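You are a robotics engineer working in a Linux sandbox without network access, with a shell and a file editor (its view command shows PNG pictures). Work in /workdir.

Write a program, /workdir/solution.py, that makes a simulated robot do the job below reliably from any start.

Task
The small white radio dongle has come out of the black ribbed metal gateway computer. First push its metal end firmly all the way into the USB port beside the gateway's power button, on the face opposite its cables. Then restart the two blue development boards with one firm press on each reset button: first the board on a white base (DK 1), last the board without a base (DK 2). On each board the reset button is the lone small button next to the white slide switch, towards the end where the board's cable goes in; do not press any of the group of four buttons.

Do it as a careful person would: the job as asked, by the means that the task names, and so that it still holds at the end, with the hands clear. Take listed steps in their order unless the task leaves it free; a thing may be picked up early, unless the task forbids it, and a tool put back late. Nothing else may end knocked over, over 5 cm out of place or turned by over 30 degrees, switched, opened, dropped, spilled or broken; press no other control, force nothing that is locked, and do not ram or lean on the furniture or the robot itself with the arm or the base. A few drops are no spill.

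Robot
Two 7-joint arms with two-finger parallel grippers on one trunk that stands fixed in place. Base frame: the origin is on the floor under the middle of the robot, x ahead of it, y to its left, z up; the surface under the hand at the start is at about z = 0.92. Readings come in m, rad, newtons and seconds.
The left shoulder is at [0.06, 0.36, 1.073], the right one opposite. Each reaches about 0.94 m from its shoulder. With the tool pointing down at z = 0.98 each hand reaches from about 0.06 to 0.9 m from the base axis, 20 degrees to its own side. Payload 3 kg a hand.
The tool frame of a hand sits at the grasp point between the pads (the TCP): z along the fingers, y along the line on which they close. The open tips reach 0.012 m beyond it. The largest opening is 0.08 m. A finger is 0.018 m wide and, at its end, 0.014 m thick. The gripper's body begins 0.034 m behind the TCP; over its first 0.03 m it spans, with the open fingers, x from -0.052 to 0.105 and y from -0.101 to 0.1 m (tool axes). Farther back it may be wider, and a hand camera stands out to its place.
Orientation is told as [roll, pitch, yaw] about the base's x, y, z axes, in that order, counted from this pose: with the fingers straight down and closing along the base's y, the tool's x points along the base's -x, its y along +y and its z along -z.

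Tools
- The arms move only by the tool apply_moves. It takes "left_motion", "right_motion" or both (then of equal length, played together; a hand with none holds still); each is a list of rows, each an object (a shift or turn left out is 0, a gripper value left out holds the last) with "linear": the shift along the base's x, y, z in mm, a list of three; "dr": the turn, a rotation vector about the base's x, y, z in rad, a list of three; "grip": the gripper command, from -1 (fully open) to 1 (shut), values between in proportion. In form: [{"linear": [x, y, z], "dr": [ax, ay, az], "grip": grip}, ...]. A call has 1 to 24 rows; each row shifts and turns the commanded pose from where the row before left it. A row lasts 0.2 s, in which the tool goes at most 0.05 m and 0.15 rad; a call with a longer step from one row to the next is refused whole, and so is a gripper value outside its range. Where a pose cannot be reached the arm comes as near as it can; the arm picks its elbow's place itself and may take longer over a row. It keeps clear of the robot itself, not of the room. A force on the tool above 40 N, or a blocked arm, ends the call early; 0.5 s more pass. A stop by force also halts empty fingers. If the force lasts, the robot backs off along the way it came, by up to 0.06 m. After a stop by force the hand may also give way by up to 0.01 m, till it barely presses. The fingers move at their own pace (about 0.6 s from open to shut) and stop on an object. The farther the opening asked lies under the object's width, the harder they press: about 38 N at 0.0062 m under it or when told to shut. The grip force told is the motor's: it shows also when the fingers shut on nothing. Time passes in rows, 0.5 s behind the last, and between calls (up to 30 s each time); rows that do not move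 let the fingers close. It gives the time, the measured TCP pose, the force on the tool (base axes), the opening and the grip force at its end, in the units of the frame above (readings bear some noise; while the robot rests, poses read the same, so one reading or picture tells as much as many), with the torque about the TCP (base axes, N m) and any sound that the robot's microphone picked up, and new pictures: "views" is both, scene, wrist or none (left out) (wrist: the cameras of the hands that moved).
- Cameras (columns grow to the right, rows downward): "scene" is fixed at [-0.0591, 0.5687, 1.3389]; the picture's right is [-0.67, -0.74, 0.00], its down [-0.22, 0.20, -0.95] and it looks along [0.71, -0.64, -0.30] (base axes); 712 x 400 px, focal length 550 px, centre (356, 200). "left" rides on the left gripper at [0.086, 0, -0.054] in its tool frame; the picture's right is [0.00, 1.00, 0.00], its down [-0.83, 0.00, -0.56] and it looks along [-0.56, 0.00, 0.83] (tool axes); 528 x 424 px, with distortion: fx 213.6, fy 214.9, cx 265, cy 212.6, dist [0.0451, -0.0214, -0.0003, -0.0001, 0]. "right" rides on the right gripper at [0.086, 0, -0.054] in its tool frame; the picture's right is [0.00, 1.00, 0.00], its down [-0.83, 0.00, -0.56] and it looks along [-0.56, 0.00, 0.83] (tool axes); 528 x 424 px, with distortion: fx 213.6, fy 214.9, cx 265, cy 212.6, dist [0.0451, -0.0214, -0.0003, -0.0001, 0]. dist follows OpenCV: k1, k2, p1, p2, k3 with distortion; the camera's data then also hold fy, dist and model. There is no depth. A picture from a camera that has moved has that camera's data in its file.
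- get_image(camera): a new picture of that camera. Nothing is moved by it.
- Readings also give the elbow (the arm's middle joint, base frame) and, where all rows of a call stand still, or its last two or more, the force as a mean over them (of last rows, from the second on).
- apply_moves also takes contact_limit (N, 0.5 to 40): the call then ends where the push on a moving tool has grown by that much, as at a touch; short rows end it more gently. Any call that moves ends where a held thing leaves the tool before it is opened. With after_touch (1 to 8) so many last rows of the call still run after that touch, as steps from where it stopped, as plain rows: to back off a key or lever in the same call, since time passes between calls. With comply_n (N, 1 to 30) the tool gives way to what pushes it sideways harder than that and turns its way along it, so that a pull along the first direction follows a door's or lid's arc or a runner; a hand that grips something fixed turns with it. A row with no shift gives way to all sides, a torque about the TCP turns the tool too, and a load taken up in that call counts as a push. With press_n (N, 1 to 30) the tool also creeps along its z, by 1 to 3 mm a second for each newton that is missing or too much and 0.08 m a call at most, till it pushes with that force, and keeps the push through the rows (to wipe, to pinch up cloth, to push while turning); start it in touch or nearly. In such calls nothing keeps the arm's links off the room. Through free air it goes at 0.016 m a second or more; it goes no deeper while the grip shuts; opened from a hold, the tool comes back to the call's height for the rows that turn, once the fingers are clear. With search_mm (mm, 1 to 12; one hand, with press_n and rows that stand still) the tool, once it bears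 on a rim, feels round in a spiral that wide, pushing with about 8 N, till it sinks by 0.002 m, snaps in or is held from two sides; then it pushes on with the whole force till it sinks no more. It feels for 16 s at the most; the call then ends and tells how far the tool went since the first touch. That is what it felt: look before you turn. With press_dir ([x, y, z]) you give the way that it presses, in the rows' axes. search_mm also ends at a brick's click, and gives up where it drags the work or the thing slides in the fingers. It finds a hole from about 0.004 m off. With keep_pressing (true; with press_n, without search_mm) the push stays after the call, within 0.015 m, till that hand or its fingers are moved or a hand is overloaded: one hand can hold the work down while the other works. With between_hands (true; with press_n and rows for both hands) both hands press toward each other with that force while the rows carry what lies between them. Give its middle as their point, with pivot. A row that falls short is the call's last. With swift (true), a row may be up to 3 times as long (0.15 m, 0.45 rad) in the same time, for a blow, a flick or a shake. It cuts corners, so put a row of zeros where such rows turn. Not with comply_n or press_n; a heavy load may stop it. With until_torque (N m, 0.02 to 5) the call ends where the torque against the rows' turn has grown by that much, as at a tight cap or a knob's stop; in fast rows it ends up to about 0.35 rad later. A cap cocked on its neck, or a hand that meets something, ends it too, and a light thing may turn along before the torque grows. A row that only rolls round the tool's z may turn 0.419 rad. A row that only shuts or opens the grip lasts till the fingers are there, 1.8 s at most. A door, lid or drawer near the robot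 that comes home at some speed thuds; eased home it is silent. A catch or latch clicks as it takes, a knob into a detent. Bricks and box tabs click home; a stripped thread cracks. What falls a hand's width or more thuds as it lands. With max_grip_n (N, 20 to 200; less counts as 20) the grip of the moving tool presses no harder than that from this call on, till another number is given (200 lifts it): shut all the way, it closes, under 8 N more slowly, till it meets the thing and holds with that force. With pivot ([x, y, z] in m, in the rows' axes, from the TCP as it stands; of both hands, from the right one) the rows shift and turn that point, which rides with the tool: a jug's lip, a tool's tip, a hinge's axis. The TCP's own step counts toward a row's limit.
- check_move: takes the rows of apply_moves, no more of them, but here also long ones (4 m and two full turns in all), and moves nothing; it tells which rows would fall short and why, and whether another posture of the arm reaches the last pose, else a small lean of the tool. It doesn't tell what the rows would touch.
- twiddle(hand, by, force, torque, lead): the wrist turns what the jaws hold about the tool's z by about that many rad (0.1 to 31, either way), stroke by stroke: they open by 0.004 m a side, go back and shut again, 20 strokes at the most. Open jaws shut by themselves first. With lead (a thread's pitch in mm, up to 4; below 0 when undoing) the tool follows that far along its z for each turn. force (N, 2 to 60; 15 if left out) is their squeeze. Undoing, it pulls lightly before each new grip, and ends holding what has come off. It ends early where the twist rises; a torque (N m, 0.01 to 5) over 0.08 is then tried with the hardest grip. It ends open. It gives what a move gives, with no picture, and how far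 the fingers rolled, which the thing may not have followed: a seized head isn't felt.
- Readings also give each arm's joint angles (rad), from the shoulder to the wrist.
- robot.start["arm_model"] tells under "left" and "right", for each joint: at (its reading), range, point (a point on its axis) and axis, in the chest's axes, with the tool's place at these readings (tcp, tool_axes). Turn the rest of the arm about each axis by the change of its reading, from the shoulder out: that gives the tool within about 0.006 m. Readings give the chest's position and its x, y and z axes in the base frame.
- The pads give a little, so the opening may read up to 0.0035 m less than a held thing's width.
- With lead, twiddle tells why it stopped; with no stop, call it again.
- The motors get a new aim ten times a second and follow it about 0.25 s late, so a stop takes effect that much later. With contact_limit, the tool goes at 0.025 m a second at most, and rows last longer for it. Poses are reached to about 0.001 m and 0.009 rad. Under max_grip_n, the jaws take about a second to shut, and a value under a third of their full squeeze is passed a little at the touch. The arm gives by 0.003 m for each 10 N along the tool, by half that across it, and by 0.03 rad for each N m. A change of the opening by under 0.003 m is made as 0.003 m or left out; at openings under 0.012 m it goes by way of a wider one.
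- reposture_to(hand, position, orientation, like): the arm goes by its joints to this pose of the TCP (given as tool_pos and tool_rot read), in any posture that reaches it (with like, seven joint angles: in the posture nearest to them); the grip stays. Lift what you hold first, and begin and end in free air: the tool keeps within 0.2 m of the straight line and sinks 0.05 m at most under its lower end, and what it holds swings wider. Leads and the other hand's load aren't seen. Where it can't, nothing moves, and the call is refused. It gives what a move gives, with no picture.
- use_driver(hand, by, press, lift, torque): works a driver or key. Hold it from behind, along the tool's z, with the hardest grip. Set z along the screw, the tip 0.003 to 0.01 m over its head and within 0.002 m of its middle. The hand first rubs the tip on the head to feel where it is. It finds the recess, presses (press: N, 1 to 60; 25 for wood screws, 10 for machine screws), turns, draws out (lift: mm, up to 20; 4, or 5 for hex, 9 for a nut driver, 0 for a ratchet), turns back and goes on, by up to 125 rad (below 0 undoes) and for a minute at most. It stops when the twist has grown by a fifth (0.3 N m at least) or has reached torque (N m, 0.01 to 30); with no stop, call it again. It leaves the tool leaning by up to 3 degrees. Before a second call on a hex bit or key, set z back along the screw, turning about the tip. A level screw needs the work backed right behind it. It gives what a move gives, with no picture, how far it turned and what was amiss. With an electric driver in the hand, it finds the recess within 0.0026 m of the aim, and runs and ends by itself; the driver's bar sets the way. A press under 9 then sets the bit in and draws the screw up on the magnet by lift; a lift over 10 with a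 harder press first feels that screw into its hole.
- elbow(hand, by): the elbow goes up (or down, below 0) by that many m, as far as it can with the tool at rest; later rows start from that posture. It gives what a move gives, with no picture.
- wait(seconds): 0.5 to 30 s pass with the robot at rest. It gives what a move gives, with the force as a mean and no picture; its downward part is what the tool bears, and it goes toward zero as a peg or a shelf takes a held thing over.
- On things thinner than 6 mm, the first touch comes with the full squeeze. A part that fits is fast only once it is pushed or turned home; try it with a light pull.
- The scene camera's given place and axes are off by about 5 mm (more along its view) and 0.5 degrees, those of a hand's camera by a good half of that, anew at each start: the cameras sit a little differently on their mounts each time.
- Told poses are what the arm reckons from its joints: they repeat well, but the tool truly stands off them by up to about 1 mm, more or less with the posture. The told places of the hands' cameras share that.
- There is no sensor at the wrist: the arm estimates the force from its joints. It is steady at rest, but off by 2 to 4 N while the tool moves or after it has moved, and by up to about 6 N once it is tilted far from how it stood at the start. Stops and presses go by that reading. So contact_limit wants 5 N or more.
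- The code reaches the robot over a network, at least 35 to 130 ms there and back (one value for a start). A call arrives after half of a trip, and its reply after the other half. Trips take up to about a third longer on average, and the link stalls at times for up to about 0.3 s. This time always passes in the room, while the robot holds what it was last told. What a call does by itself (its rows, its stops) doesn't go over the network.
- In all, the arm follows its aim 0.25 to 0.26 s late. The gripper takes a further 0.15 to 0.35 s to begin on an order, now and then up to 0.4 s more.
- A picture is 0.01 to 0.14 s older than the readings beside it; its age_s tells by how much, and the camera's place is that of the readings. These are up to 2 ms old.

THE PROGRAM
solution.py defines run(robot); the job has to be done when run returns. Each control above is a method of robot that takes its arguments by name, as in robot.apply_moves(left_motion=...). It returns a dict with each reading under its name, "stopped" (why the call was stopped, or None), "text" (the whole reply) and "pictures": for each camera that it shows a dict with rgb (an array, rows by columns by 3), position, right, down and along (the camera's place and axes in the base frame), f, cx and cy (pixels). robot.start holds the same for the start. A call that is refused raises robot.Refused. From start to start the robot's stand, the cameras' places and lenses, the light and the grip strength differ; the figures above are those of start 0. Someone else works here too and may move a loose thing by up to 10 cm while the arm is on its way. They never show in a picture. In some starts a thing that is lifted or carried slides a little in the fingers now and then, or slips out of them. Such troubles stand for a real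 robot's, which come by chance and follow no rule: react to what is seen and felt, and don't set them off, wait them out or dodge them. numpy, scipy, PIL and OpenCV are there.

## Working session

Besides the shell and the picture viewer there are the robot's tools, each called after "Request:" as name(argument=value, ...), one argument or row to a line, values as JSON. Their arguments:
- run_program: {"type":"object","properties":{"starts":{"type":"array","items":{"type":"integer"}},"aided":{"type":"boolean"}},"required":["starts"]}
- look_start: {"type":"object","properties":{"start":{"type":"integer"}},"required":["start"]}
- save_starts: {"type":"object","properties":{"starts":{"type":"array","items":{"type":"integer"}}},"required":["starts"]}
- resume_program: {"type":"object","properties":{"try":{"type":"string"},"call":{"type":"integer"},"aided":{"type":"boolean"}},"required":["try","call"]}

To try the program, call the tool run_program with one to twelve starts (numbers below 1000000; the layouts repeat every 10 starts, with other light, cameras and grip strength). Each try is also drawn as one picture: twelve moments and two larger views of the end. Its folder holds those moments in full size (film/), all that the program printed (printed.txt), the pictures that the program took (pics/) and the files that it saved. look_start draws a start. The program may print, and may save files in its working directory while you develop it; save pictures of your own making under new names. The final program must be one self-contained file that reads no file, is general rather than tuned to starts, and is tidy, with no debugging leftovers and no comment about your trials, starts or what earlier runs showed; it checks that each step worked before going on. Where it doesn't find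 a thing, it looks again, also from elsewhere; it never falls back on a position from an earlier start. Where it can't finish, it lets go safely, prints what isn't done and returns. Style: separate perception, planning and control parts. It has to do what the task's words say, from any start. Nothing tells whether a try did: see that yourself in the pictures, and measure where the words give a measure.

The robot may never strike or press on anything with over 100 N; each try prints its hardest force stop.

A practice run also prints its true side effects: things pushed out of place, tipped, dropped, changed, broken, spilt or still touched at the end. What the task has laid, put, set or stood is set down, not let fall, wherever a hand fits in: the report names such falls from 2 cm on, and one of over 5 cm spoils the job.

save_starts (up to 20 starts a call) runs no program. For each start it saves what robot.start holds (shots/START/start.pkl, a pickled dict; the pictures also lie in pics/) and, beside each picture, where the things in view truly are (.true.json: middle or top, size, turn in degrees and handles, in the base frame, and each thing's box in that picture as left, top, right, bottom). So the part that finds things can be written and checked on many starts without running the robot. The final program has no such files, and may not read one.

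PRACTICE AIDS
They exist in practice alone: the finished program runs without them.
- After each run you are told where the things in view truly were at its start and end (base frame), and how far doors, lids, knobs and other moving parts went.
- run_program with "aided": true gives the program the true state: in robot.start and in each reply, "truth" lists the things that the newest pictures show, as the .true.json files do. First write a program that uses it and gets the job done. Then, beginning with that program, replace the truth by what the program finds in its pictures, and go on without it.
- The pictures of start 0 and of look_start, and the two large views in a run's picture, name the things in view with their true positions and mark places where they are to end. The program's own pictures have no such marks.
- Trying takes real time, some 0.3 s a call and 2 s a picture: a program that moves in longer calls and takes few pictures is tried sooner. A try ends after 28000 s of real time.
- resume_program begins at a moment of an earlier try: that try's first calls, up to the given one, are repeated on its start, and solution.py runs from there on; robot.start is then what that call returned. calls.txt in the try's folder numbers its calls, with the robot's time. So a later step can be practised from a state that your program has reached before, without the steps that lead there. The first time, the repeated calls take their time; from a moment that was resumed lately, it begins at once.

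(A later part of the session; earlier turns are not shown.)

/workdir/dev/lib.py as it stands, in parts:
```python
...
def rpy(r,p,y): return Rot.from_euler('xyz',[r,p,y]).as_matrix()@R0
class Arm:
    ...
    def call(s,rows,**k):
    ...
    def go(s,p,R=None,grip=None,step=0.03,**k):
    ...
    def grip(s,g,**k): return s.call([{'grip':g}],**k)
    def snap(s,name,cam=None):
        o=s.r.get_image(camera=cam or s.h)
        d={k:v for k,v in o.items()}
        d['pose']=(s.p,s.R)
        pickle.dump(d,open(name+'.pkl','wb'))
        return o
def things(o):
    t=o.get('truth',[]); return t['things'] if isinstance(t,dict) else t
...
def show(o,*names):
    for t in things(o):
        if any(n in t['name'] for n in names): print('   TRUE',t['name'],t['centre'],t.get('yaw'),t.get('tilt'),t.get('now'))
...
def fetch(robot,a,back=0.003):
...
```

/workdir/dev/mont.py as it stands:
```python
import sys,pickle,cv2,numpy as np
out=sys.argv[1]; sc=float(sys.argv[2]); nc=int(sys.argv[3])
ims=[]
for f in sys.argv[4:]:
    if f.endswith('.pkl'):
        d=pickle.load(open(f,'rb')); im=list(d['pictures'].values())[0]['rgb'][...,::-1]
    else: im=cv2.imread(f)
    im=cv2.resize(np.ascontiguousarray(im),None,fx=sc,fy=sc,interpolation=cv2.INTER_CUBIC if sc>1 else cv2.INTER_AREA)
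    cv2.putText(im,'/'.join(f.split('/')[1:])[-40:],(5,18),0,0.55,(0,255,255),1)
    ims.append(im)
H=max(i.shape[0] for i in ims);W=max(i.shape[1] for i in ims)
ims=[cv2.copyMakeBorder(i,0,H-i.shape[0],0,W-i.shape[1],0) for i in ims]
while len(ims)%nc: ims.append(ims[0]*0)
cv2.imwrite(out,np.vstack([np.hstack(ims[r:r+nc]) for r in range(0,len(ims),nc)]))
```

Request:
run_program(
  starts=[0,1],
  aided=true,
)

```text
start 0: the program ran to its end; ended at 31 s after 204 calls; force stops 0; side effects: none; picture: runs/010_start0/film.png
truly, at the start (base frame, m): radio dongle middle [0.431, 0.05, 0.924], turned -90.0 degrees; gateway front port middle [0.712, 0.044, 0.944], turned -90.0 degrees; antenna middle [0.593, 0.27, 1.052], turned -90.0 degrees; antenna middle [0.593, 0.321, 1.052], turned -90.0 degrees; antenna middle [0.592, 0.218, 1.053], turned -90.0 degrees; antenna middle [0.643, 0.269, 1.052], turned -90.0 degrees; antenna middle [0.644, 0.321, 1.053], turned -90.0 degrees; pack 02 battery plug middle [0.572, 0.428, 1.032], turned -179.0 degrees; antenna middle [0.592, 0.167, 1.052], turned -90.0 degrees; antenna middle [0.643, 0.218, 1.052], turned -90.0 degrees; battery lead middle [0.564, 0.418, 0.997]; antenna middle [0.642, 0.166, 1.053], turned -90.0 degrees; laptop lid middle [0.736, -0.425, 1.07], turned to 113.5 degrees (shut 0.0, open 135.0); laptop escape key middle [0.636, -0.255, 0.948], slid to -0.0 (shut 0.0, open 0.002); sensor node middle [0.573, 0.27, 0.94], turned -90.0 degrees; sensor node middle [0.574, 0.321, 0.94], turned -90.0 degrees
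truly, at the end (base frame, m): radio dongle middle [0.431, 0.05, 0.924], turned -90.0 degrees; gateway front port middle [0.712, 0.044, 0.944], turned -90.0 degrees; board cable middle [0.776, 0.081, 0.954]; cable plug middle [0.848, 0.066, 0.94], turned 90.0 degrees; keyboard plug middle [0.848, 0.088, 0.93], turned 90.0 degrees; gateway computer middle [0.768, 0.016, 0.943], turned -90.0 degrees; gateway power button middle [0.711, 0.07, 0.932], slid to -0.0 (shut 0.0, open 0.002); video plug middle [0.848, 0.038, 0.93], turned 90.0 degrees; uplink plug middle [0.847, 0.012, 0.948], turned 90.0 degrees; battery pack middle [0.732, 0.185, 0.949], turned -90.0 degrees; computer power button middle [0.879, 0.161, 0.975], slid to -0.0 (shut 0.0, open 0.002); link plug middle [0.847, -0.006, 0.931], turned 90.0 degrees; gateway power plug middle [0.861, -0.026, 0.948], turned 90.0 degrees; board plug middle [0.654, 0.054, 0.932], turned 89.0 degrees; development board middle [0.572, 0.052, 0.929], turned -91.0 degrees; cable plug middle [0.848, -0.054, 0.94], turned 90.0 degrees
truly, parts that move: laptop lid turns from 0 (shut) to 135 (open) degrees: 113.5 at the start, 113.5 to 113.5 on the way, 113.5 at the end; laptop escape key slides from 0 (shut) to 2 (open) mm: -0 at the start, -0 to -0 on the way, -0 at the end; computer power button slides from 0 (shut) to 2 (open) mm: -0 at the start, -0 to -0 on the way, -0 at the end; gateway power button slides from 0 (shut) to 2 (open) mm: -0 at the start, -0 to -0 on the way, -0 at the end

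start 1: the program ran to its end; ended at 45 s after 204 calls; force stops 0; side effects: none; picture: runs/010_start1/film.png
truly, at the start (base frame, m): radio dongle middle [0.331, -0.05, 0.924], turned -90.0 degrees; gateway front port middle [0.612, -0.056, 0.944], turned -90.0 degrees; antenna middle [0.543, 0.169, 1.052], turned -90.0 degrees; antenna middle [0.543, 0.118, 1.052], turned -90.0 degrees; antenna middle [0.544, 0.221, 1.053], turned -90.0 degrees; antenna middle [0.542, 0.066, 1.053], turned -90.0 degrees; antenna middle [0.493, 0.17, 1.052], turned -90.0 degrees; antenna middle [0.492, 0.118, 1.053], turned -90.0 degrees; antenna middle [0.493, 0.221, 1.052], turned -90.0 degrees; antenna middle [0.492, 0.067, 1.052], turned -90.0 degrees; battery lead middle [0.573, 0.113, 0.964]; laptop escape key middle [0.536, -0.355, 0.948], slid to -0.0 (shut 0.0, open 0.002); battery lead middle [0.579, 0.16, 0.958]; laptop lid middle [0.636, -0.525, 1.07], turned to 113.5 degrees (shut 0.0, open 135.0); battery pack middle [0.634, 0.149, 0.949], turned -90.0 degrees; pack 08 battery plug middle [0.569, 0.155, 0.954], turned 172.0 degrees
truly, at the end (base frame, m): radio dongle middle [0.331, -0.05, 0.924], turned -90.0 degrees; gateway front port middle [0.612, -0.056, 0.944], turned -90.0 degrees; board cable middle [0.676, -0.019, 0.954]; cable plug middle [0.748, -0.034, 0.94], turned 90.0 degrees; keyboard plug middle [0.748, -0.012, 0.93], turned 90.0 degrees; gateway computer middle [0.668, -0.084, 0.943], turned -90.0 degrees; video plug middle [0.748, -0.062, 0.93], turned 90.0 degrees; uplink plug middle [0.747, -0.088, 0.948], turned 90.0 degrees; battery pack middle [0.632, 0.085, 0.949], turned -90.0 degrees; computer power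 button middle [0.779, 0.061, 0.975], slid to -0.0 (shut 0.0, open 0.002); link plug middle [0.747, -0.106, 0.931], turned 90.0 degrees; gateway power plug middle [0.761, -0.126, 0.948], turned 90.0 degrees; board plug middle [0.554, -0.046, 0.932], turned 89.0 degrees; development board middle [0.472, -0.048, 0.929], turned -91.0 degrees; cable plug middle [0.748, -0.154, 0.94], turned 90.0 degrees; ribbon cable connector middle [0.418, -0.184, 0.923], turned -35.0 degrees
truly, parts that move: laptop escape key slides from 0 (shut) to 2 (open) mm: -0 at the start, -0 to -0 on the way, -0 at the end; laptop lid turns from 0 (shut) to 135 (open) degrees: 113.5 at the start, 113.5 to 113.5 on the way, 113.5 at the end; left board fourth button slides from 0 (shut) to 1 (open) mm: -0 at the start, -0 to -0 on the way, -0 at the end; left board third button slides from 0 (shut) to 1 (open) mm: -0 at the start, -0 to -0 on the way, -0 at the end; left board switch slides from 0 (shut) to 5 (open) mm: 5 at the start, 5 to 5 on the way, 5 at the end; gateway power button slides from 0 (shut) to 2 (open) mm: -0 at the start, -0 to -0 on the way, -0 at the end; computer power button slides from 0 (shut) to 2 (open) mm: -0 at the start, -0 to -0 on the way, -0 at the end
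```

```bash
cd /workdir; for s in 0 1; do grep -E '^t |joint|elbow|CHK' runs/010_start$s/log.txt | cut -c1-220; done;python3 dev/mont.py v1.png 1 3 runs/010_start[01]/{l0,r0,s0}.pkl
```

```text
t 2.4 p [0.4503, -0.1001, 1.1493] rot [-0.002, -0.002, 0.0] F [0.5, 0.8, 0.1] T [-0.13, -0.08, 0.18] w 0.0799 0.1 stop 
t 4.5 p [0.4295, 0.0451, 0.9791] rot [0.002, -0.298, 0.0] F [0.7, -0.2, 1.8] T [0.06, 0.21, -0.04] w 0.0178 0.1 stop 
t 7.9 p [0.5021, 0.2951, 1.2501] rot [0.0, 0.0, -1.599] F [0.2, 0.1, 0.9] T [-0.19, 0.01, -0.07] w 0.0 29.2 stop 
t 11.5 p [0.6993, 0.1202, 1.2201] rot [0.0, 0.0, 2.985] F [-0.4, 0.2, 2.2] T [-0.18, 0.0, -0.08] w 0.0 29.5 stop 
t 13.1 p [0.7499, 0.0895, 1.1001] rot [0.002, -0.002, 2.988] F [-0.1, 0.2, 2.0] T [-0.09, -0.01, 0.0] w 0.0 29.2 stop 
t 14.4 p [0.785, 0.0897, 0.9909] rot [0.002, 0.0, 2.988] F [0.1, -0.9, 2.6] T [-0.04, 0.01, 0.05] w 0.0 29.7 stop 
left_joint angles: [0.34, 0.862, 0.03, 0.969, -0.021, 1.312, -2.93]
left_elbow: [0.3362, 0.2601, 1.216]
right_joint angles: [0.325, 0.058, 0.538, 2.316, -0.442, 0.623, 1.199]
right_elbow: [0.1313, -0.291, 1.3841]
left joints allow a turn about the tool's z of: [0.698, -5.236]
CHK 0.78 0.09 0 	 R146      R129      R104      R78      
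CHK 0.78 0.09 -0.1 	 R123      R104      R75       R44      
CHK 0.8 0.07 0 	 R155      R140      R119      R100     
CHK 0.8 0.07 -0.1 	 R132      R114      R87       R60      
CHK 0.8 0.09 0 	 R136      R118      R92       R67      
CHK 0.8 0.09 -0.1 	 R110      R89       R60       R25      
CHK 0.815 0.09 0 	 R115      R97       R71       R46      
CHK 0.815 0.09 -0.1 	 R101      R80       R51       R21      
CHK 0.8 0.11 0 	 R114      R93       R64       R33      
CHK 0.8 0.11 -0.1 	 R87       R65       R31          OK    
CHK 0.8 0.135 0 	 R83       R61       R28          OK    
CHK 0.8 0.135 -0.1 	 R60       R33          OK        OK    
CHK elbow right -0.1 [0.3359, 0.26, 1.2171] [0.2989, -0.4128, 1.2889] [0.34, 0.86, 0.03, 0.972, -0.021, 1.309, -2.93] [-0.562, 0.826, 1.595, 2.229, -1.257, 1.164, 1.669]
CHK 0.78 0.09 0 	 R146      R129      R105      R82      
CHK 0.78 0.09 -0.1 	 R122      R103      R75       R47      
CHK 0.8 0.07 0 	 R157      R143      R123      R107     
CHK 0.8 0.07 -0.1 	 R132      R114      R89       R64      
CHK 0.8 0.09 0 	 R135      R118      R94       R71      
CHK 0.8 0.09 -0.1 	 R108      R87       R58       R29      
CHK 0.815 0.09 0 	 R114      R96       R72       R50      
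CHK 0.815 0.09 -0.1 	 R101      R78       R50       R21      
CHK 0.8 0.11 0 	 R112      R92       R64       R36      
CHK 0.8 0.11 -0.1 	 R87       R64       R31          OK    
CHK 0.8 0.135 0 	 R85       R58       R28          OK    
CHK 0.8 0.135 -0.1 	 R60       R32          OK        OK    
CHK elbow right -0.1 [0.3359, 0.26, 1.2171] [0.3569, -0.4348, 1.1859] [0.34, 0.86, 0.03, 0.972, -0.021, 1.311, -2.93] [-0.518, 1.243, 1.714, 2.213, -1.52, 1.525, 1.724]
CHK 0.78 0.09 0 	 R146      R129      R105      R82      
CHK 0.78 0.09 -0.1 	 R124      R104      R76       R47      
CHK 0.8 0.07 0 	 R157      R143      R123      R107     
CHK 0.8 0.07 -0.1 	 R132      R114      R89       R64      
CHK 0.8 0.09 0 	 R136      R118      R94       R71      
CHK 0.8 0.09 -0.1 	 R110      R89       R58       R28      
CHK 0.815 0.09 0 	 R115      R97       R72       R50      
CHK 0.815 0.09 -0.1 	 R100      R79       R50       R21      
CHK 0.8 0.11 0 	 R112      R93       R64       R36      
CHK 0.8 0.11 -0.1 	 R87       R64       R31          OK    
CHK 0.8 0.135 0 	 R83       R60       R28          OK    
CHK 0.8 0.135 -0.1 	 R60       R32          OK        OK    
CHK elbow left 0.05 [0.3359, 0.26, 1.2171] [0.3569, -0.4348, 1.1859] [0.34, 0.86, 0.03, 0.972, -0.021, 1.311, -2.93] [-0.518, 1.241, 1.714, 2.215, -1.518, 1.525, 1.724]
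CHK 0.78 0.09 0 	 R146      R129      R105      R82      
CHK 0.78 0.09 -0.1 	 R124      R104      R76       R47      
CHK 0.8 0.07 0 	 R157      R143      R123      R107     
CHK 0.8 0.07 -0.1 	 R132      R114      R89       R64      
CHK 0.8 0.09 0 	 R136      R118      R94       R71      
CHK 0.8 0.09 -0.1 	 R110      R89       R58       R28      
CHK 0.815 0.09 0 	 R115      R97       R72       R50      
CHK 0.815 0.09 -0.1 	 R100      R79       R50       R21      
CHK 0.8 0.11 0 	 R112      R93       R64       R36      
CHK 0.8 0.11 -0.1 	 R87       R64       R31          OK    
CHK 0.8 0.135 0 	 R83       R60       R28          OK    
CHK 0.8 0.135 -0.1 	 R60       R32          OK        OK    
t 2.4 p [0.3496, -0.201, 1.149] rot [-0.002, -0.002, 0.0] F [1.4, 1.3, -0.4] T [0.08, 0.03, 0.05] w 0.08 0.1 stop 
t 4.7 p [0.3294, -0.0566, 0.9807] rot [0.0, -0.295, 0.0] F [1.0, -2.7, 0.0] T [0.27, -0.09, 0.08] w 0.0175 0.0 stop 
t 8.1 p [0.6311, 0.148, 1.2495] rot [-0.001, -0.002, -1.6] F [0.8, -1.6, 0.2] T [0.22, -0.09, -0.15] w 0.0 31.5 stop 
t 11.8 p [0.6004, 0.02, 1.2208] rot [0.0, 0.0, 2.977] F [-3.0, -0.7, -1.2] T [0.02, -0.27, 0.0] w 0.0 31.0 stop 
t 13.4 p [0.6502, -0.0099, 1.1007] rot [0.002, 0.0, 2.983] F [-1.9, -2.9, 2.7] T [0.04, -0.19, -0.06] w 0.0 31.1 stop 
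t 14.8 p [0.6848, -0.0103, 0.9901] rot [0.002, 0.0, 2.981] F [-1.8, -2.9, 0.4] T [0.16, -0.17, 0.0] w 0.0 31.2 stop 
left_joint angles: [0.255, 0.67, 0.386, 1.349, -0.255, 1.171, -2.637]
left_elbow: [0.3, 0.2651, 1.273]
right_joint angles: [0.215, -0.48, 0.75, 2.779, 0.162, 0.55, 0.803]
right_elbow: [-0.0421, -0.3249, 1.381]
left joints allow a turn about the tool's z of: [1.047, -5.061]
CHK 0.78 0.09 0 	 R87       R67       R40       R12      
CHK 0.78 0.09 -0.1 	 R78       R55       R29          OK    
CHK 0.8 0.07 0 	 R82       R60       R31          OK    
CHK 0.8 0.07 -0.1 	 R72       R49       R18          OK    
CHK 0.8 0.09 0 	 R72       R49       R19          OK    
CHK 0.8 0.09 -0.1 	 R62       R36       R7           OK    
CHK 0.815 0.09 0 	 R60       R35          OK        OK    
CHK 0.815 0.09 -0.1 	 R50       R22          OK        OK    
CHK 0.8 0.11 0 	 R61       R35       R6           OK    
CHK 0.8 0.11 -0.1 	 R47       R21          OK        OK    
CHK 0.8 0.135 0 	 R43       R14          OK        OK    
CHK 0.8 0.135 -0.1 	 R19          OK        OK        OK    
CHK elbow right -0.1 [0.3, 0.2651, 1.273] [-0.1489, -0.2299, 1.2879] [0.255, 0.67, 0.386, 1.351, -0.255, 1.169, -2.637] [-0.232, -0.909, 1.246, 2.712, 0.909, 0.812, 0.276]
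CHK 0.78 0.09 0 	 R89       R68       R40       R14      
CHK 0.78 0.09 -0.1 	 R79       R57       R29          OK    
CHK 0.8 0.07 0 	 R83       R61       R31          OK    
CHK 0.8 0.07 -0.1 	 R74       R50       R18          OK    
CHK 0.8 0.09 0 	 R74       R50       R18          OK    
CHK 0.8 0.09 -0.1 	 R62       R37       R7           OK    
CHK 0.815 0.09 0 	 R62       R36          OK        OK    
CHK 0.815 0.09 -0.1 	 R50       R24          OK        OK    
CHK 0.8 0.11 0 	 R62       R36       R4           OK    
CHK 0.8 0.11 -0.1 	 R46       R21          OK        OK    
CHK 0.8 0.135 0 	 R43       R14          OK        OK    
CHK 0.8 0.135 -0.1 	 R21          OK        OK        OK    
CHK elbow right -0.1 [0.3, 0.2651, 1.273] [-0.187, -0.1848, 1.1969] [0.255, 0.668, 0.386, 1.351, -0.255, 1.169, -2.637] [-0.347, -1.232, 1.323, 2.679, 1.166, 1.08, 0.119]
CHK 0.78 0.09 0 	 R89       R68       R39       R14      
CHK 0.78 0.09 -0.1 	 R79       R57       R28          OK    
CHK 0.8 0.07 0 	 R83       R60       R29          OK    
CHK 0.8 0.07 -0.1 	 R74       R50       R17          OK    
CHK 0.8 0.09 0 	 R72       R49       R18          OK    
CHK 0.8 0.09 -0.1 	 R62       R37       R6           OK    
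CHK 0.815 0.09 0 	 R61       R36          OK        OK    
CHK 0.815 0.09 -0.1 	 R50       R24          OK        OK    
CHK 0.8 0.11 0 	 R61       R37       R4           OK    
CHK 0.8 0.11 -0.1 	 R47       R22          OK        OK    
CHK 0.8 0.135 0 	 R44       R15          OK        OK    
CHK 0.8 0.135 -0.1 	 R28          OK        OK        OK    
CHK elbow left 0.05 [0.3, 0.2651, 1.273] [-0.186, -0.1858, 1.1979] [0.255, 0.668, 0.386, 1.351, -0.255, 1.169, -2.637] [-0.347, -1.23, 1.321, 2.679, 1.164, 1.079, 0.119]
CHK 0.78 0.09 0 	 R89       R68       R39       R14      
CHK 0.78 0.09 -0.1 	 R79       R57       R28          OK    
CHK 0.8 0.07 0 	 R83       R60       R29          OK    
CHK 0.8 0.07 -0.1 	 R74       R50       R17          OK    
CHK 0.8 0.09 0 	 R72       R49       R18          OK    
CHK 0.8 0.09 -0.1 	 R62       R37       R6           OK    
CHK 0.815 0.09 0 	 R61       R36          OK        OK    
CHK 0.815 0.09 -0.1 	 R50       R24          OK        OK    
CHK 0.8 0.11 0 	 R61       R37       R4           OK    
CHK 0.8 0.11 -0.1 	 R47       R22          OK        OK    
CHK 0.8 0.135 0 	 R44       R15          OK        OK    
CHK 0.8 0.135 -0.1 	 R28          OK        OK        OK    
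```

```bash
cd /workdir; cut -c1-190 runs/008_start0/log.txt | tail -n +8 | grep -v 'gateway computer' | head -70
```

```text
   TRUE radio dongle [0.682, 0.045, 0.946] -90.0 90 None
t 13.3 p [0.6942, 0.044, 0.9534] rot [-0.002, 0.0, 0.0] F [-0.2, 0.0, -1.4] T [-0.09, 0.02, 0.0] w 0.0181 37.9 stop stopped in row 7 (right hand): the force on the tool changed
   EXTRA ["stopped in row 7 (right hand): the force on the tool changed by as much as was asked; the commanded pose now lies on the row's line, as far along as the tool got"]
t 14.4 p [0.6947, 0.0443, 0.9534] rot [-0.003, 0.004, 0.0] F [-4.7, -0.7, -2.2] T [-0.25, -0.07, 0.05] w 0.0181 38.0 stop 
t 15.6 p [0.6947, 0.0444, 0.9532] rot [-0.002, 0.004, 0.002] F [-6.9, -0.7, -0.7] T [-0.21, -0.07, 0.04] w 0.0181 38.0 stop 
   TRUE radio dongle [0.691, 0.045, 0.944] -90.0 90 None
t 16.9 p [0.6949, 0.0448, 0.9528] rot [-0.003, 0.004, 0.0] F [-9.7, -2.9, 0.7] T [-0.17, -0.07, 0.01] w 0.0181 37.7 stop 
   TRUE radio dongle [0.691, 0.045, 0.944] -90.0 90 None
t 18.1 p [0.6954, 0.0449, 0.9525] rot [-0.002, 0.004, 0.0] F [-10.9, -3.1, 2.9] T [-0.15, 0.03, -0.06] w 0.0181 38.0 stop 
   TRUE radio dongle [0.692, 0.045, 0.944] -90.0 90 None
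t 19.3 p [0.6959, 0.0451, 0.9524] rot [-0.002, 0.002, 0.0] F [-12.2, -4.0, 5.1] T [-0.1, -0.03, -0.07] w 0.0181 38.0 stop 
   TRUE radio dongle [0.692, 0.046, 0.943] -90.0 90 None
t 20.6 p [0.6963, 0.0452, 0.9521] rot [-0.002, 0.002, 0.002] F [-14.8, -3.5, 8.8] T [-0.13, -0.11, -0.07] w 0.0181 38.1 stop 
   TRUE radio dongle [0.692, 0.046, 0.943] -90.0 90 None
t 21.8 p [0.6964, 0.0453, 0.952] rot [-0.002, 0.0, 0.0] F [-16.6, -4.4, 10.7] T [-0.15, -0.12, -0.08] w 0.0181 37.9 stop 
   TRUE radio dongle [0.692, 0.046, 0.943] -90.0 90 None
t 23.0 p [0.6964, 0.0453, 0.9519] rot [-0.002, 0.0, 0.0] F [-17.4, -5.0, 12.2] T [-0.13, -0.14, -0.08] w 0.0181 39.0 stop 
   TRUE radio dongle [0.693, 0.046, 0.943] -90.0 90 None
t 24.3 p [0.6975, 0.0459, 0.9516] rot [0.0, -0.002, 0.002] F [-18.7, -4.6, 13.4] T [0.01, -0.16, 0.01] w 0.0181 38.4 stop 
   TRUE radio dongle [0.694, 0.046, 0.943] -90.0 90 None
t 25.5 p [0.6976, 0.0459, 0.9514] rot [0.0, -0.004, 0.002] F [-21.3, -5.3, 16.5] T [0.0, -0.18, 0.01] w 0.0181 37.6 stop 
   TRUE radio dongle [0.694, 0.046, 0.943] -90.0 90 None
t 26.7 p [0.6977, 0.046, 0.9513] rot [0.0, -0.004, 0.002] F [-22.2, -5.8, 18.2] T [0.01, -0.21, 0.02] w 0.0181 37.7 stop 
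   TRUE radio dongle [0.694, 0.046, 0.943] -90.0 90 None
t 28.0 p [0.6989, 0.0459, 0.9519] rot [0.002, 0.0, -0.002] F [-23.6, -5.8, 21.2] T [-0.07, -0.09, -0.15] w 0.0181 37.9 stop 
   EXTRA ['heard: snap']
   TRUE radio dongle [0.695, 0.046, 0.943] -90.0 90 None
t 28.9 p [0.6991, 0.0456, 0.9525] rot [0.0, 0.002, -0.002] F [-1.2, 0.9, -1.6] T [-0.05, -0.01, -0.13] w 0.0181 37.5 stop 
t 30.4 p [0.6948, 0.0448, 0.9525] rot [0.0, 0.003, 0.002] F [8.8, -0.2, -4.1] T [0.04, 0.41, 0.13] w 0.0181 38.1 stop 
   TRUE radio dongle [0.691, 0.045, 0.944] -90.0 90 None
t 31.9 p [0.6948, 0.0448, 0.9527] rot [0.0, 0.003, 0.002] F [1.9, 0.3, -0.2] T [0.07, 0.28, 0.01] w 0.0281 0.1 stop 
   TRUE radio dongle [0.691, 0.045, 0.944] -90.0 90 None
```

```bash
cd /workdir; cat >> dev/lib.py <<'E'
def F(a): return np.array(a.last[a.h+'_ft_force'])
def heard(a): return 'heard' in a.last['text']
def press(robot,a,b,lim=12):
    R=rpy(0,0,np.pi/2); p=b+[-0.047+0.0015,0,0.012]
    a.go(p+[0,0,0.03],R); a.go(p+[0,0,0.006],R); a.call([{},{}])
    a.go(p+[0,0,-0.02],contact_limit=5,step=0.002)
    f0=F(a)
    for k in range(8):
        a.call([{'linear':[0,0,-1.5]},{},{}])
        show(a.snap('p%d_%d'%(b[2]*1000,k)),'reset')
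        if F(a)[2]>lim: break
    a.go(a.p+[0,0,0.03])
E
cat dev/lib.py > solution.py; cat >> solution.py <<'E'
def run(robot):
    a=Arm(robot,'right')
    o,home=fetch(robot,a,-0.004)
    if o is None: return
    home[2]+=0.0005
    a.go(home+[-0.05,-0.012,0.010]); a.go(home+[-0.009,-0.012,0.0])
    show(a.snap('c4'),'dongle','gateway computer','development')
    if a.last['right_gripper_width']>0.01:
        a.go(home+[-0.009,0,0.0],step=0.004); show(a.snap('c5'),'dongle','gateway computer','development')
        a.go(a.cp+[0.02,0,0],contact_limit=5,step=0.002)
        a.call([{'linear':[2,0,0]},{},{}])
        for v in range(20):
            if heard(a) or a.last['stopped'] or np.linalg.norm(F(a))>36: break
            a.call([{'linear':[0.7,0,-1.4]},{},{}])
        show(a.snap('c7'),'dongle','gateway computer','development')
        a.go(a.p+[0,0,0.001])
        a.grip(0.3); a.go(a.cp+[-0.01,-0.003,0.05]); show(a.snap('c8'),'dongle','gateway c','development')
    a.go(o+[0.58,0.0,1.02],rpy(0,0,0),grip=-1)
    s=a.snap('c9'); show(s,'reset')
    B=sorted([np.array(t['centre']) for t in things(s) if t['name']=='development board'],key=lambda c:-c[1])
    a.go(o+[0.52,0.02,1.0],rpy(0,0,np.pi/2))
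    for c,z in zip(B,(0.935,0.928)):
        press(robot,a,np.array([c[0]-0.007,c[1]+0.026,z]))
    a.go(o+[0.52,0.0,1.05]); a.snap('c10')
E
```

```text
(no output)
```

Request:
run_program(
  starts=[1,2,4,5],
  aided=true,
)

```text
start 1: the program ran to its end; ended at 63 s after 59 calls; force stops 0; side effects: none; picture: runs/011_start1/film.png
truly, at the start (base frame, m): radio dongle middle [0.331, -0.05, 0.924], turned -90.0 degrees; gateway front port middle [0.612, -0.056, 0.944], turned -90.0 degrees; antenna middle [0.543, 0.169, 1.052], turned -90.0 degrees; antenna middle [0.543, 0.118, 1.052], turned -90.0 degrees; antenna middle [0.544, 0.221, 1.053], turned -90.0 degrees; antenna middle [0.542, 0.066, 1.053], turned -90.0 degrees; antenna middle [0.493, 0.17, 1.052], turned -90.0 degrees; antenna middle [0.492, 0.118, 1.053], turned -90.0 degrees; antenna middle [0.493, 0.221, 1.052], turned -90.0 degrees; antenna middle [0.492, 0.067, 1.052], turned -90.0 degrees; battery lead middle [0.573, 0.113, 0.964]; laptop escape key middle [0.536, -0.355, 0.948], slid to -0.0 (shut 0.0, open 0.002); battery lead middle [0.579, 0.16, 0.958]; laptop lid middle [0.636, -0.525, 1.07], turned to 113.5 degrees (shut 0.0, open 135.0); battery pack middle [0.634, 0.149, 0.949], turned -90.0 degrees; pack 08 battery plug middle [0.569, 0.155, 0.954], turned 172.0 degrees
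truly, at the end (base frame, m): radio dongle middle [0.594, -0.055, 0.944], turned -90.0 degrees; gateway front port middle [0.614, -0.055, 0.944], turned -90.0 degrees; right board reset button middle [0.461, -0.104, 0.927], slid to -0.0 (shut 0.0, open 0.001); right board third button middle [0.429, -0.103, 0.927], slid to -0.0 (shut 0.0, open 0.001); right board second button middle [0.417, -0.113, 0.927], slid to -0.0 (shut 0.0, open 0.001); right board fourth button middle [0.429, -0.113, 0.927], slid to -0.0 (shut 0.0, open 0.001); development board middle [0.468, -0.129, 0.926], turned -92.0 degrees; development board middle [0.474, -0.044, 0.929], turned -88.0 degrees; ribbon cable connector middle [0.418, -0.184, 0.923], turned -35.0 degrees; ribbon cable middle [0.466, -0.178, 0.922]; ribbon cable connector middle [0.514, -0.182, 0.923], turned -65.0 degrees; board plug middle [0.549, -0.127, 0.925], turned 88.0 degrees; antenna middle [0.492, 0.067, 1.052], turned -90.0 degrees; board plug middle [0.556, -0.038, 0.932], turned 92.0 degrees; antenna middle [0.543, 0.169, 1.052], turned -90.0 degrees; antenna middle [0.543, 0.118, 1.052], turned -90.0 degrees
truly, parts that move: laptop escape key slides from 0 (shut) to 2 (open) mm: -0 at the start, -0 to -0 on the way, -0 at the end; laptop lid turns from 0 (shut) to 135 (open) degrees: 113.5 at the start, 113.5 to 113.5 on the way, 113.5 at the end; left board fourth button slides from 0 (shut) to 1 (open) mm: -0 at the start, -0 to -0 on the way, -0 at the end; left board third button slides from 0 (shut) to 1 (open) mm: -0 at the start, -0 to -0 on the way, -0 at the end; left board switch slides from 0 (shut) to 5 (open) mm: 5 at the start, 5 to 5 on the way, 5 at the end; left board second button slides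 from 0 (shut) to 1 (open) mm: -0 at the start, -0 to -0 on the way, -0 at the end; left board send button slides from 0 (shut) to 1 (open) mm: -0 at the start, -0 to -0 on the way, -0 at the end; gateway power button slides from 0 (shut) to 2 (open) mm: -0 at the start, -0 to -0 on the way, -0 at the end

start 2: the program ran to its end; ended at 40 s after 42 calls; force stops 0; side effects: none; picture: runs/011_start2/film.png
truly, at the start (base frame, m): radio dongle middle [0.381, -0.05, 0.924], turned -90.0 degrees; antenna middle [0.543, 0.17, 1.052], turned -90.0 degrees; antenna middle [0.542, 0.118, 1.053], turned -90.0 degrees; antenna middle [0.593, 0.169, 1.052], turned -90.0 degrees; antenna middle [0.593, 0.118, 1.052], turned -90.0 degrees; antenna middle [0.543, 0.221, 1.052], turned -90.0 degrees; antenna middle [0.594, 0.221, 1.053], turned -90.0 degrees; antenna middle [0.542, 0.067, 1.052], turned -90.0 degrees; antenna middle [0.592, 0.066, 1.053], turned -90.0 degrees; battery lead middle [0.623, 0.113, 0.964]; pack 02 battery plug middle [0.522, 0.328, 1.032], turned -179.0 degrees; battery lead middle [0.629, 0.16, 0.958]; pack 08 battery plug middle [0.619, 0.155, 0.954], turned 172.0 degrees; battery lead middle [0.62, 0.241, 0.96]; battery lead middle [0.514, 0.318, 0.997]; sensor node middle [0.574, 0.169, 0.94], turned -90.0 degrees
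truly, at the end (base frame, m): radio dongle middle [0.541, -0.065, 0.943], turned -97.0 degrees; gateway front port middle [0.662, -0.056, 0.944], turned -90.0 degrees; right board reset button middle [0.511, -0.104, 0.927], slid to -0.0 (shut 0.0, open 0.001); right board send button middle [0.467, -0.103, 0.927], slid to -0.0 (shut 0.0, open 0.001); right board second button middle [0.467, -0.113, 0.927], slid to -0.0 (shut 0.0, open 0.001); development board middle [0.518, -0.129, 0.926], turned -92.0 degrees; development board middle [0.522, -0.047, 0.929], turned -92.0 degrees; ribbon cable connector middle [0.468, -0.184, 0.923], turned -35.0 degrees; antenna middle [0.543, 0.17, 1.052], turned -90.0 degrees; antenna middle [0.542, 0.118, 1.053], turned -90.0 degrees; ribbon cable middle [0.516, -0.178, 0.922]; antenna middle [0.593, 0.169, 1.052], turned -90.0 degrees; antenna middle [0.593, 0.118, 1.052], turned -90.0 degrees; antenna middle [0.543, 0.221, 1.052], turned -90.0 degrees; antenna middle [0.594, 0.221, 1.053], turned -90.0 degrees; antenna middle [0.542, 0.067, 1.052], turned -90.0 degrees
truly, parts that move: left board second button slides from 0 (shut) to 1 (open) mm: -0 at the start, -0 to -0 on the way, -0 at the end; left board send button slides from 0 (shut) to 1 (open) mm: -0 at the start, -0 to -0 on the way, -0 at the end; left board fourth button slides from 0 (shut) to 1 (open) mm: -0 at the start, -0 to -0 on the way, -0 at the end; left board third button slides from 0 (shut) to 1 (open) mm: -0 at the start, -0 to -0 on the way, -0 at the end; gateway power button slides from 0 (shut) to 2 (open) mm: -0 at the start, -0 to -0 on the way, -0 at the end; left board reset button slides from 0 (shut) to 1 (open) mm: -0 at the start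, -0 to 0.8 on the way, -0 at the end; right board reset button slides from 0 (shut) to 1 (open) mm: -0 at the start, -0 to 0.7 on the way, -0 at the end; right board switch slides from 0 (shut) to 5 (open) mm: 5 at the start, 5 to 5 on the way, 5 at the end

start 4: the program ran to its end; ended at 61 s after 63 calls; force stops 0; side effects: none; picture: runs/011_start4/film.png
truly, at the start (base frame, m): radio dongle middle [0.431, 0.05, 0.924], turned -90.0 degrees; gateway front port middle [0.712, 0.044, 0.944], turned -90.0 degrees; antenna middle [0.593, 0.27, 1.052], turned -90.0 degrees; antenna middle [0.592, 0.218, 1.053], turned -90.0 degrees; antenna middle [0.593, 0.321, 1.052], turned -90.0 degrees; antenna middle [0.592, 0.167, 1.052], turned -90.0 degrees; antenna middle [0.643, 0.269, 1.052], turned -90.0 degrees; antenna middle [0.643, 0.218, 1.052], turned -90.0 degrees; antenna middle [0.644, 0.321, 1.053], turned -90.0 degrees; antenna middle [0.642, 0.166, 1.053], turned -90.0 degrees; laptop escape key middle [0.635, -0.255, 0.948], slid to -0.0 (shut 0.0, open 0.002); laptop lid middle [0.736, -0.426, 1.07], turned to 113.5 degrees (shut 0.0, open 135.0); pack 02 battery plug middle [0.572, 0.428, 1.032], turned -179.0 degrees; laptop network plug middle [0.701, -0.266, 0.936], turned 90.0 degrees; laptop refresh key middle [0.636, -0.345, 0.948], slid to -0.0 (shut 0.0, open 0.002); battery lead middle [0.564, 0.418, 0.997]
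truly, at the end (base frame, m): radio dongle middle [0.694, 0.045, 0.944], turned -91.0 degrees; gateway front port middle [0.715, 0.045, 0.944], turned -91.0 degrees; right board reset button middle [0.561, -0.004, 0.927], slid to -0.0 (shut 0.0, open 0.001); right board send button middle [0.517, -0.003, 0.927], slid to -0.0 (shut 0.0, open 0.001); right board third button middle [0.529, -0.003, 0.927], slid to -0.0 (shut 0.0, open 0.001); right board second button middle [0.517, -0.013, 0.927], slid to -0.0 (shut 0.0, open 0.001); right board fourth button middle [0.529, -0.013, 0.927], slid to -0.0 (shut 0.0, open 0.001); development board middle [0.568, -0.029, 0.926], turned -92.0 degrees; development board middle [0.575, 0.056, 0.929], turned -87.0 degrees; ribbon cable connector middle [0.518, -0.084, 0.923], turned -35.0 degrees; ribbon cable middle [0.566, -0.078, 0.922]; ribbon cable connector middle [0.614, -0.082, 0.923], turned -65.0 degrees; board plug middle [0.649, -0.028, 0.925], turned 88.0 degrees; antenna middle [0.593, 0.27, 1.052], turned -90.0 degrees; antenna middle [0.592, 0.167, 1.052], turned -90.0 degrees; antenna middle [0.592, 0.218, 1.053], turned -90.0 degrees
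truly, parts that move: laptop escape key slides from 0 (shut) to 2 (open) mm: -0 at the start, -0 to -0 on the way, -0 at the end; laptop lid turns from 0 (shut) to 135 (open) degrees: 113.5 at the start, 113.5 to 113.5 on the way, 113.5 at the end; laptop refresh key slides from 0 (shut) to 2 (open) mm: -0 at the start, -0 to -0 on the way, -0 at the end; right board second button slides from 0 (shut) to 1 (open) mm: -0 at the start, -0 to -0 on the way, -0 at the end; right board send button slides from 0 (shut) to 1 (open) mm: -0 at the start, -0 to -0 on the way, -0 at the end; right board fourth button slides from 0 (shut) to 1 (open) mm: -0 at the start, -0 to -0 on the way, -0 at the end; right board third button slides from 0 (shut) to 1 (open) mm: -0 at the start, -0 to -0 on the way, -0 at the end; left board second button slides from 0 (shut) to 1 (open) mm: -0 at the start, -0 to -0 on the way, -0 at the end

start 5: the program ran to its end; ended at 59 s after 58 calls; force stops 0; side effects: none; picture: runs/011_start5/film.png
truly, at the start (base frame, m): radio dongle middle [0.331, -0.05, 0.924], turned -90.0 degrees; antenna middle [0.543, 0.118, 1.052], turned -90.0 degrees; antenna middle [0.542, 0.066, 1.053], turned -90.0 degrees; antenna middle [0.492, 0.118, 1.053], turned -90.0 degrees; antenna middle [0.492, 0.067, 1.052], turned -90.0 degrees; antenna middle [0.543, 0.169, 1.052], turned -90.0 degrees; antenna middle [0.493, 0.17, 1.052], turned -90.0 degrees; antenna middle [0.544, 0.221, 1.053], turned -90.0 degrees; antenna middle [0.493, 0.221, 1.052], turned -90.0 degrees; battery lead middle [0.573, 0.113, 0.964]; battery lead middle [0.579, 0.16, 0.958]; pack 08 battery plug middle [0.569, 0.155, 0.954], turned 172.0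 degrees; laptop escape key middle [0.536, -0.355, 0.948], slid to -0.0 (shut 0.0, open 0.002); battery pack middle [0.632, 0.085, 0.949], turned -90.0 degrees; battery pack middle [0.634, 0.149, 0.949], turned -90.0 degrees; pack 02 battery plug middle [0.472, 0.328, 1.032], turned -179.0 degrees
truly, at the end (base frame, m): radio dongle middle [0.592, -0.056, 0.944], turned -90.0 degrees; gateway front port middle [0.613, -0.056, 0.944], turned -90.0 degrees; right board reset button middle [0.461, -0.104, 0.927], slid to -0.0 (shut 0.0, open 0.001); right board second button middle [0.417, -0.113, 0.927], slid to -0.0 (shut 0.0, open 0.001); right board fourth button middle [0.429, -0.113, 0.927], slid to -0.0 (shut 0.0, open 0.001); development board middle [0.468, -0.129, 0.926], turned -92.0 degrees; development board middle [0.474, -0.044, 0.929], turned -88.0 degrees; ribbon cable connector middle [0.418, -0.184, 0.923], turned -35.0 degrees; ribbon cable middle [0.466, -0.178, 0.922]; ribbon cable connector middle [0.514, -0.182, 0.923], turned -65.0 degrees; board plug middle [0.549, -0.127, 0.925], turned 88.0 degrees; antenna middle [0.492, 0.067, 1.052], turned -90.0 degrees; board plug middle [0.556, -0.037, 0.932], turned 92.0 degrees; antenna middle [0.542, 0.066, 1.053], turned -90.0 degrees; antenna middle [0.543, 0.118, 1.052], turned -90.0 degrees; sensor node middle [0.472, 0.067, 0.94], turned -90.0 degrees
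truly, parts that move: laptop escape key slides from 0 (shut) to 2 (open) mm: -0 at the start, -0 to -0 on the way, -0 at the end; left board second button slides from 0 (shut) to 1 (open) mm: -0 at the start, -0 to -0 on the way, -0 at the end; left board send button slides from 0 (shut) to 1 (open) mm: -0 at the start, -0 to -0 on the way, -0 at the end; left board switch slides from 0 (shut) to 5 (open) mm: 5 at the start, 5 to 5 on the way, 5 at the end; gateway power button slides from 0 (shut) to 2 (open) mm: -0 at the start, -0 to -0 on the way, -0 at the end; left board reset button slides from 0 (shut) to 1 (open) mm: -0 at the start, -0 to 0.8 on the way, -0 at the end; right board reset button slides from 0 (shut) to 1 (open) mm: -0 at the start, -0 to 0.8 on the way, -0 at the end; right board switch slides from 0 (shut) to 5 (open) mm: 5 at the start, 5 to 5 on the way, 5 at the end
```

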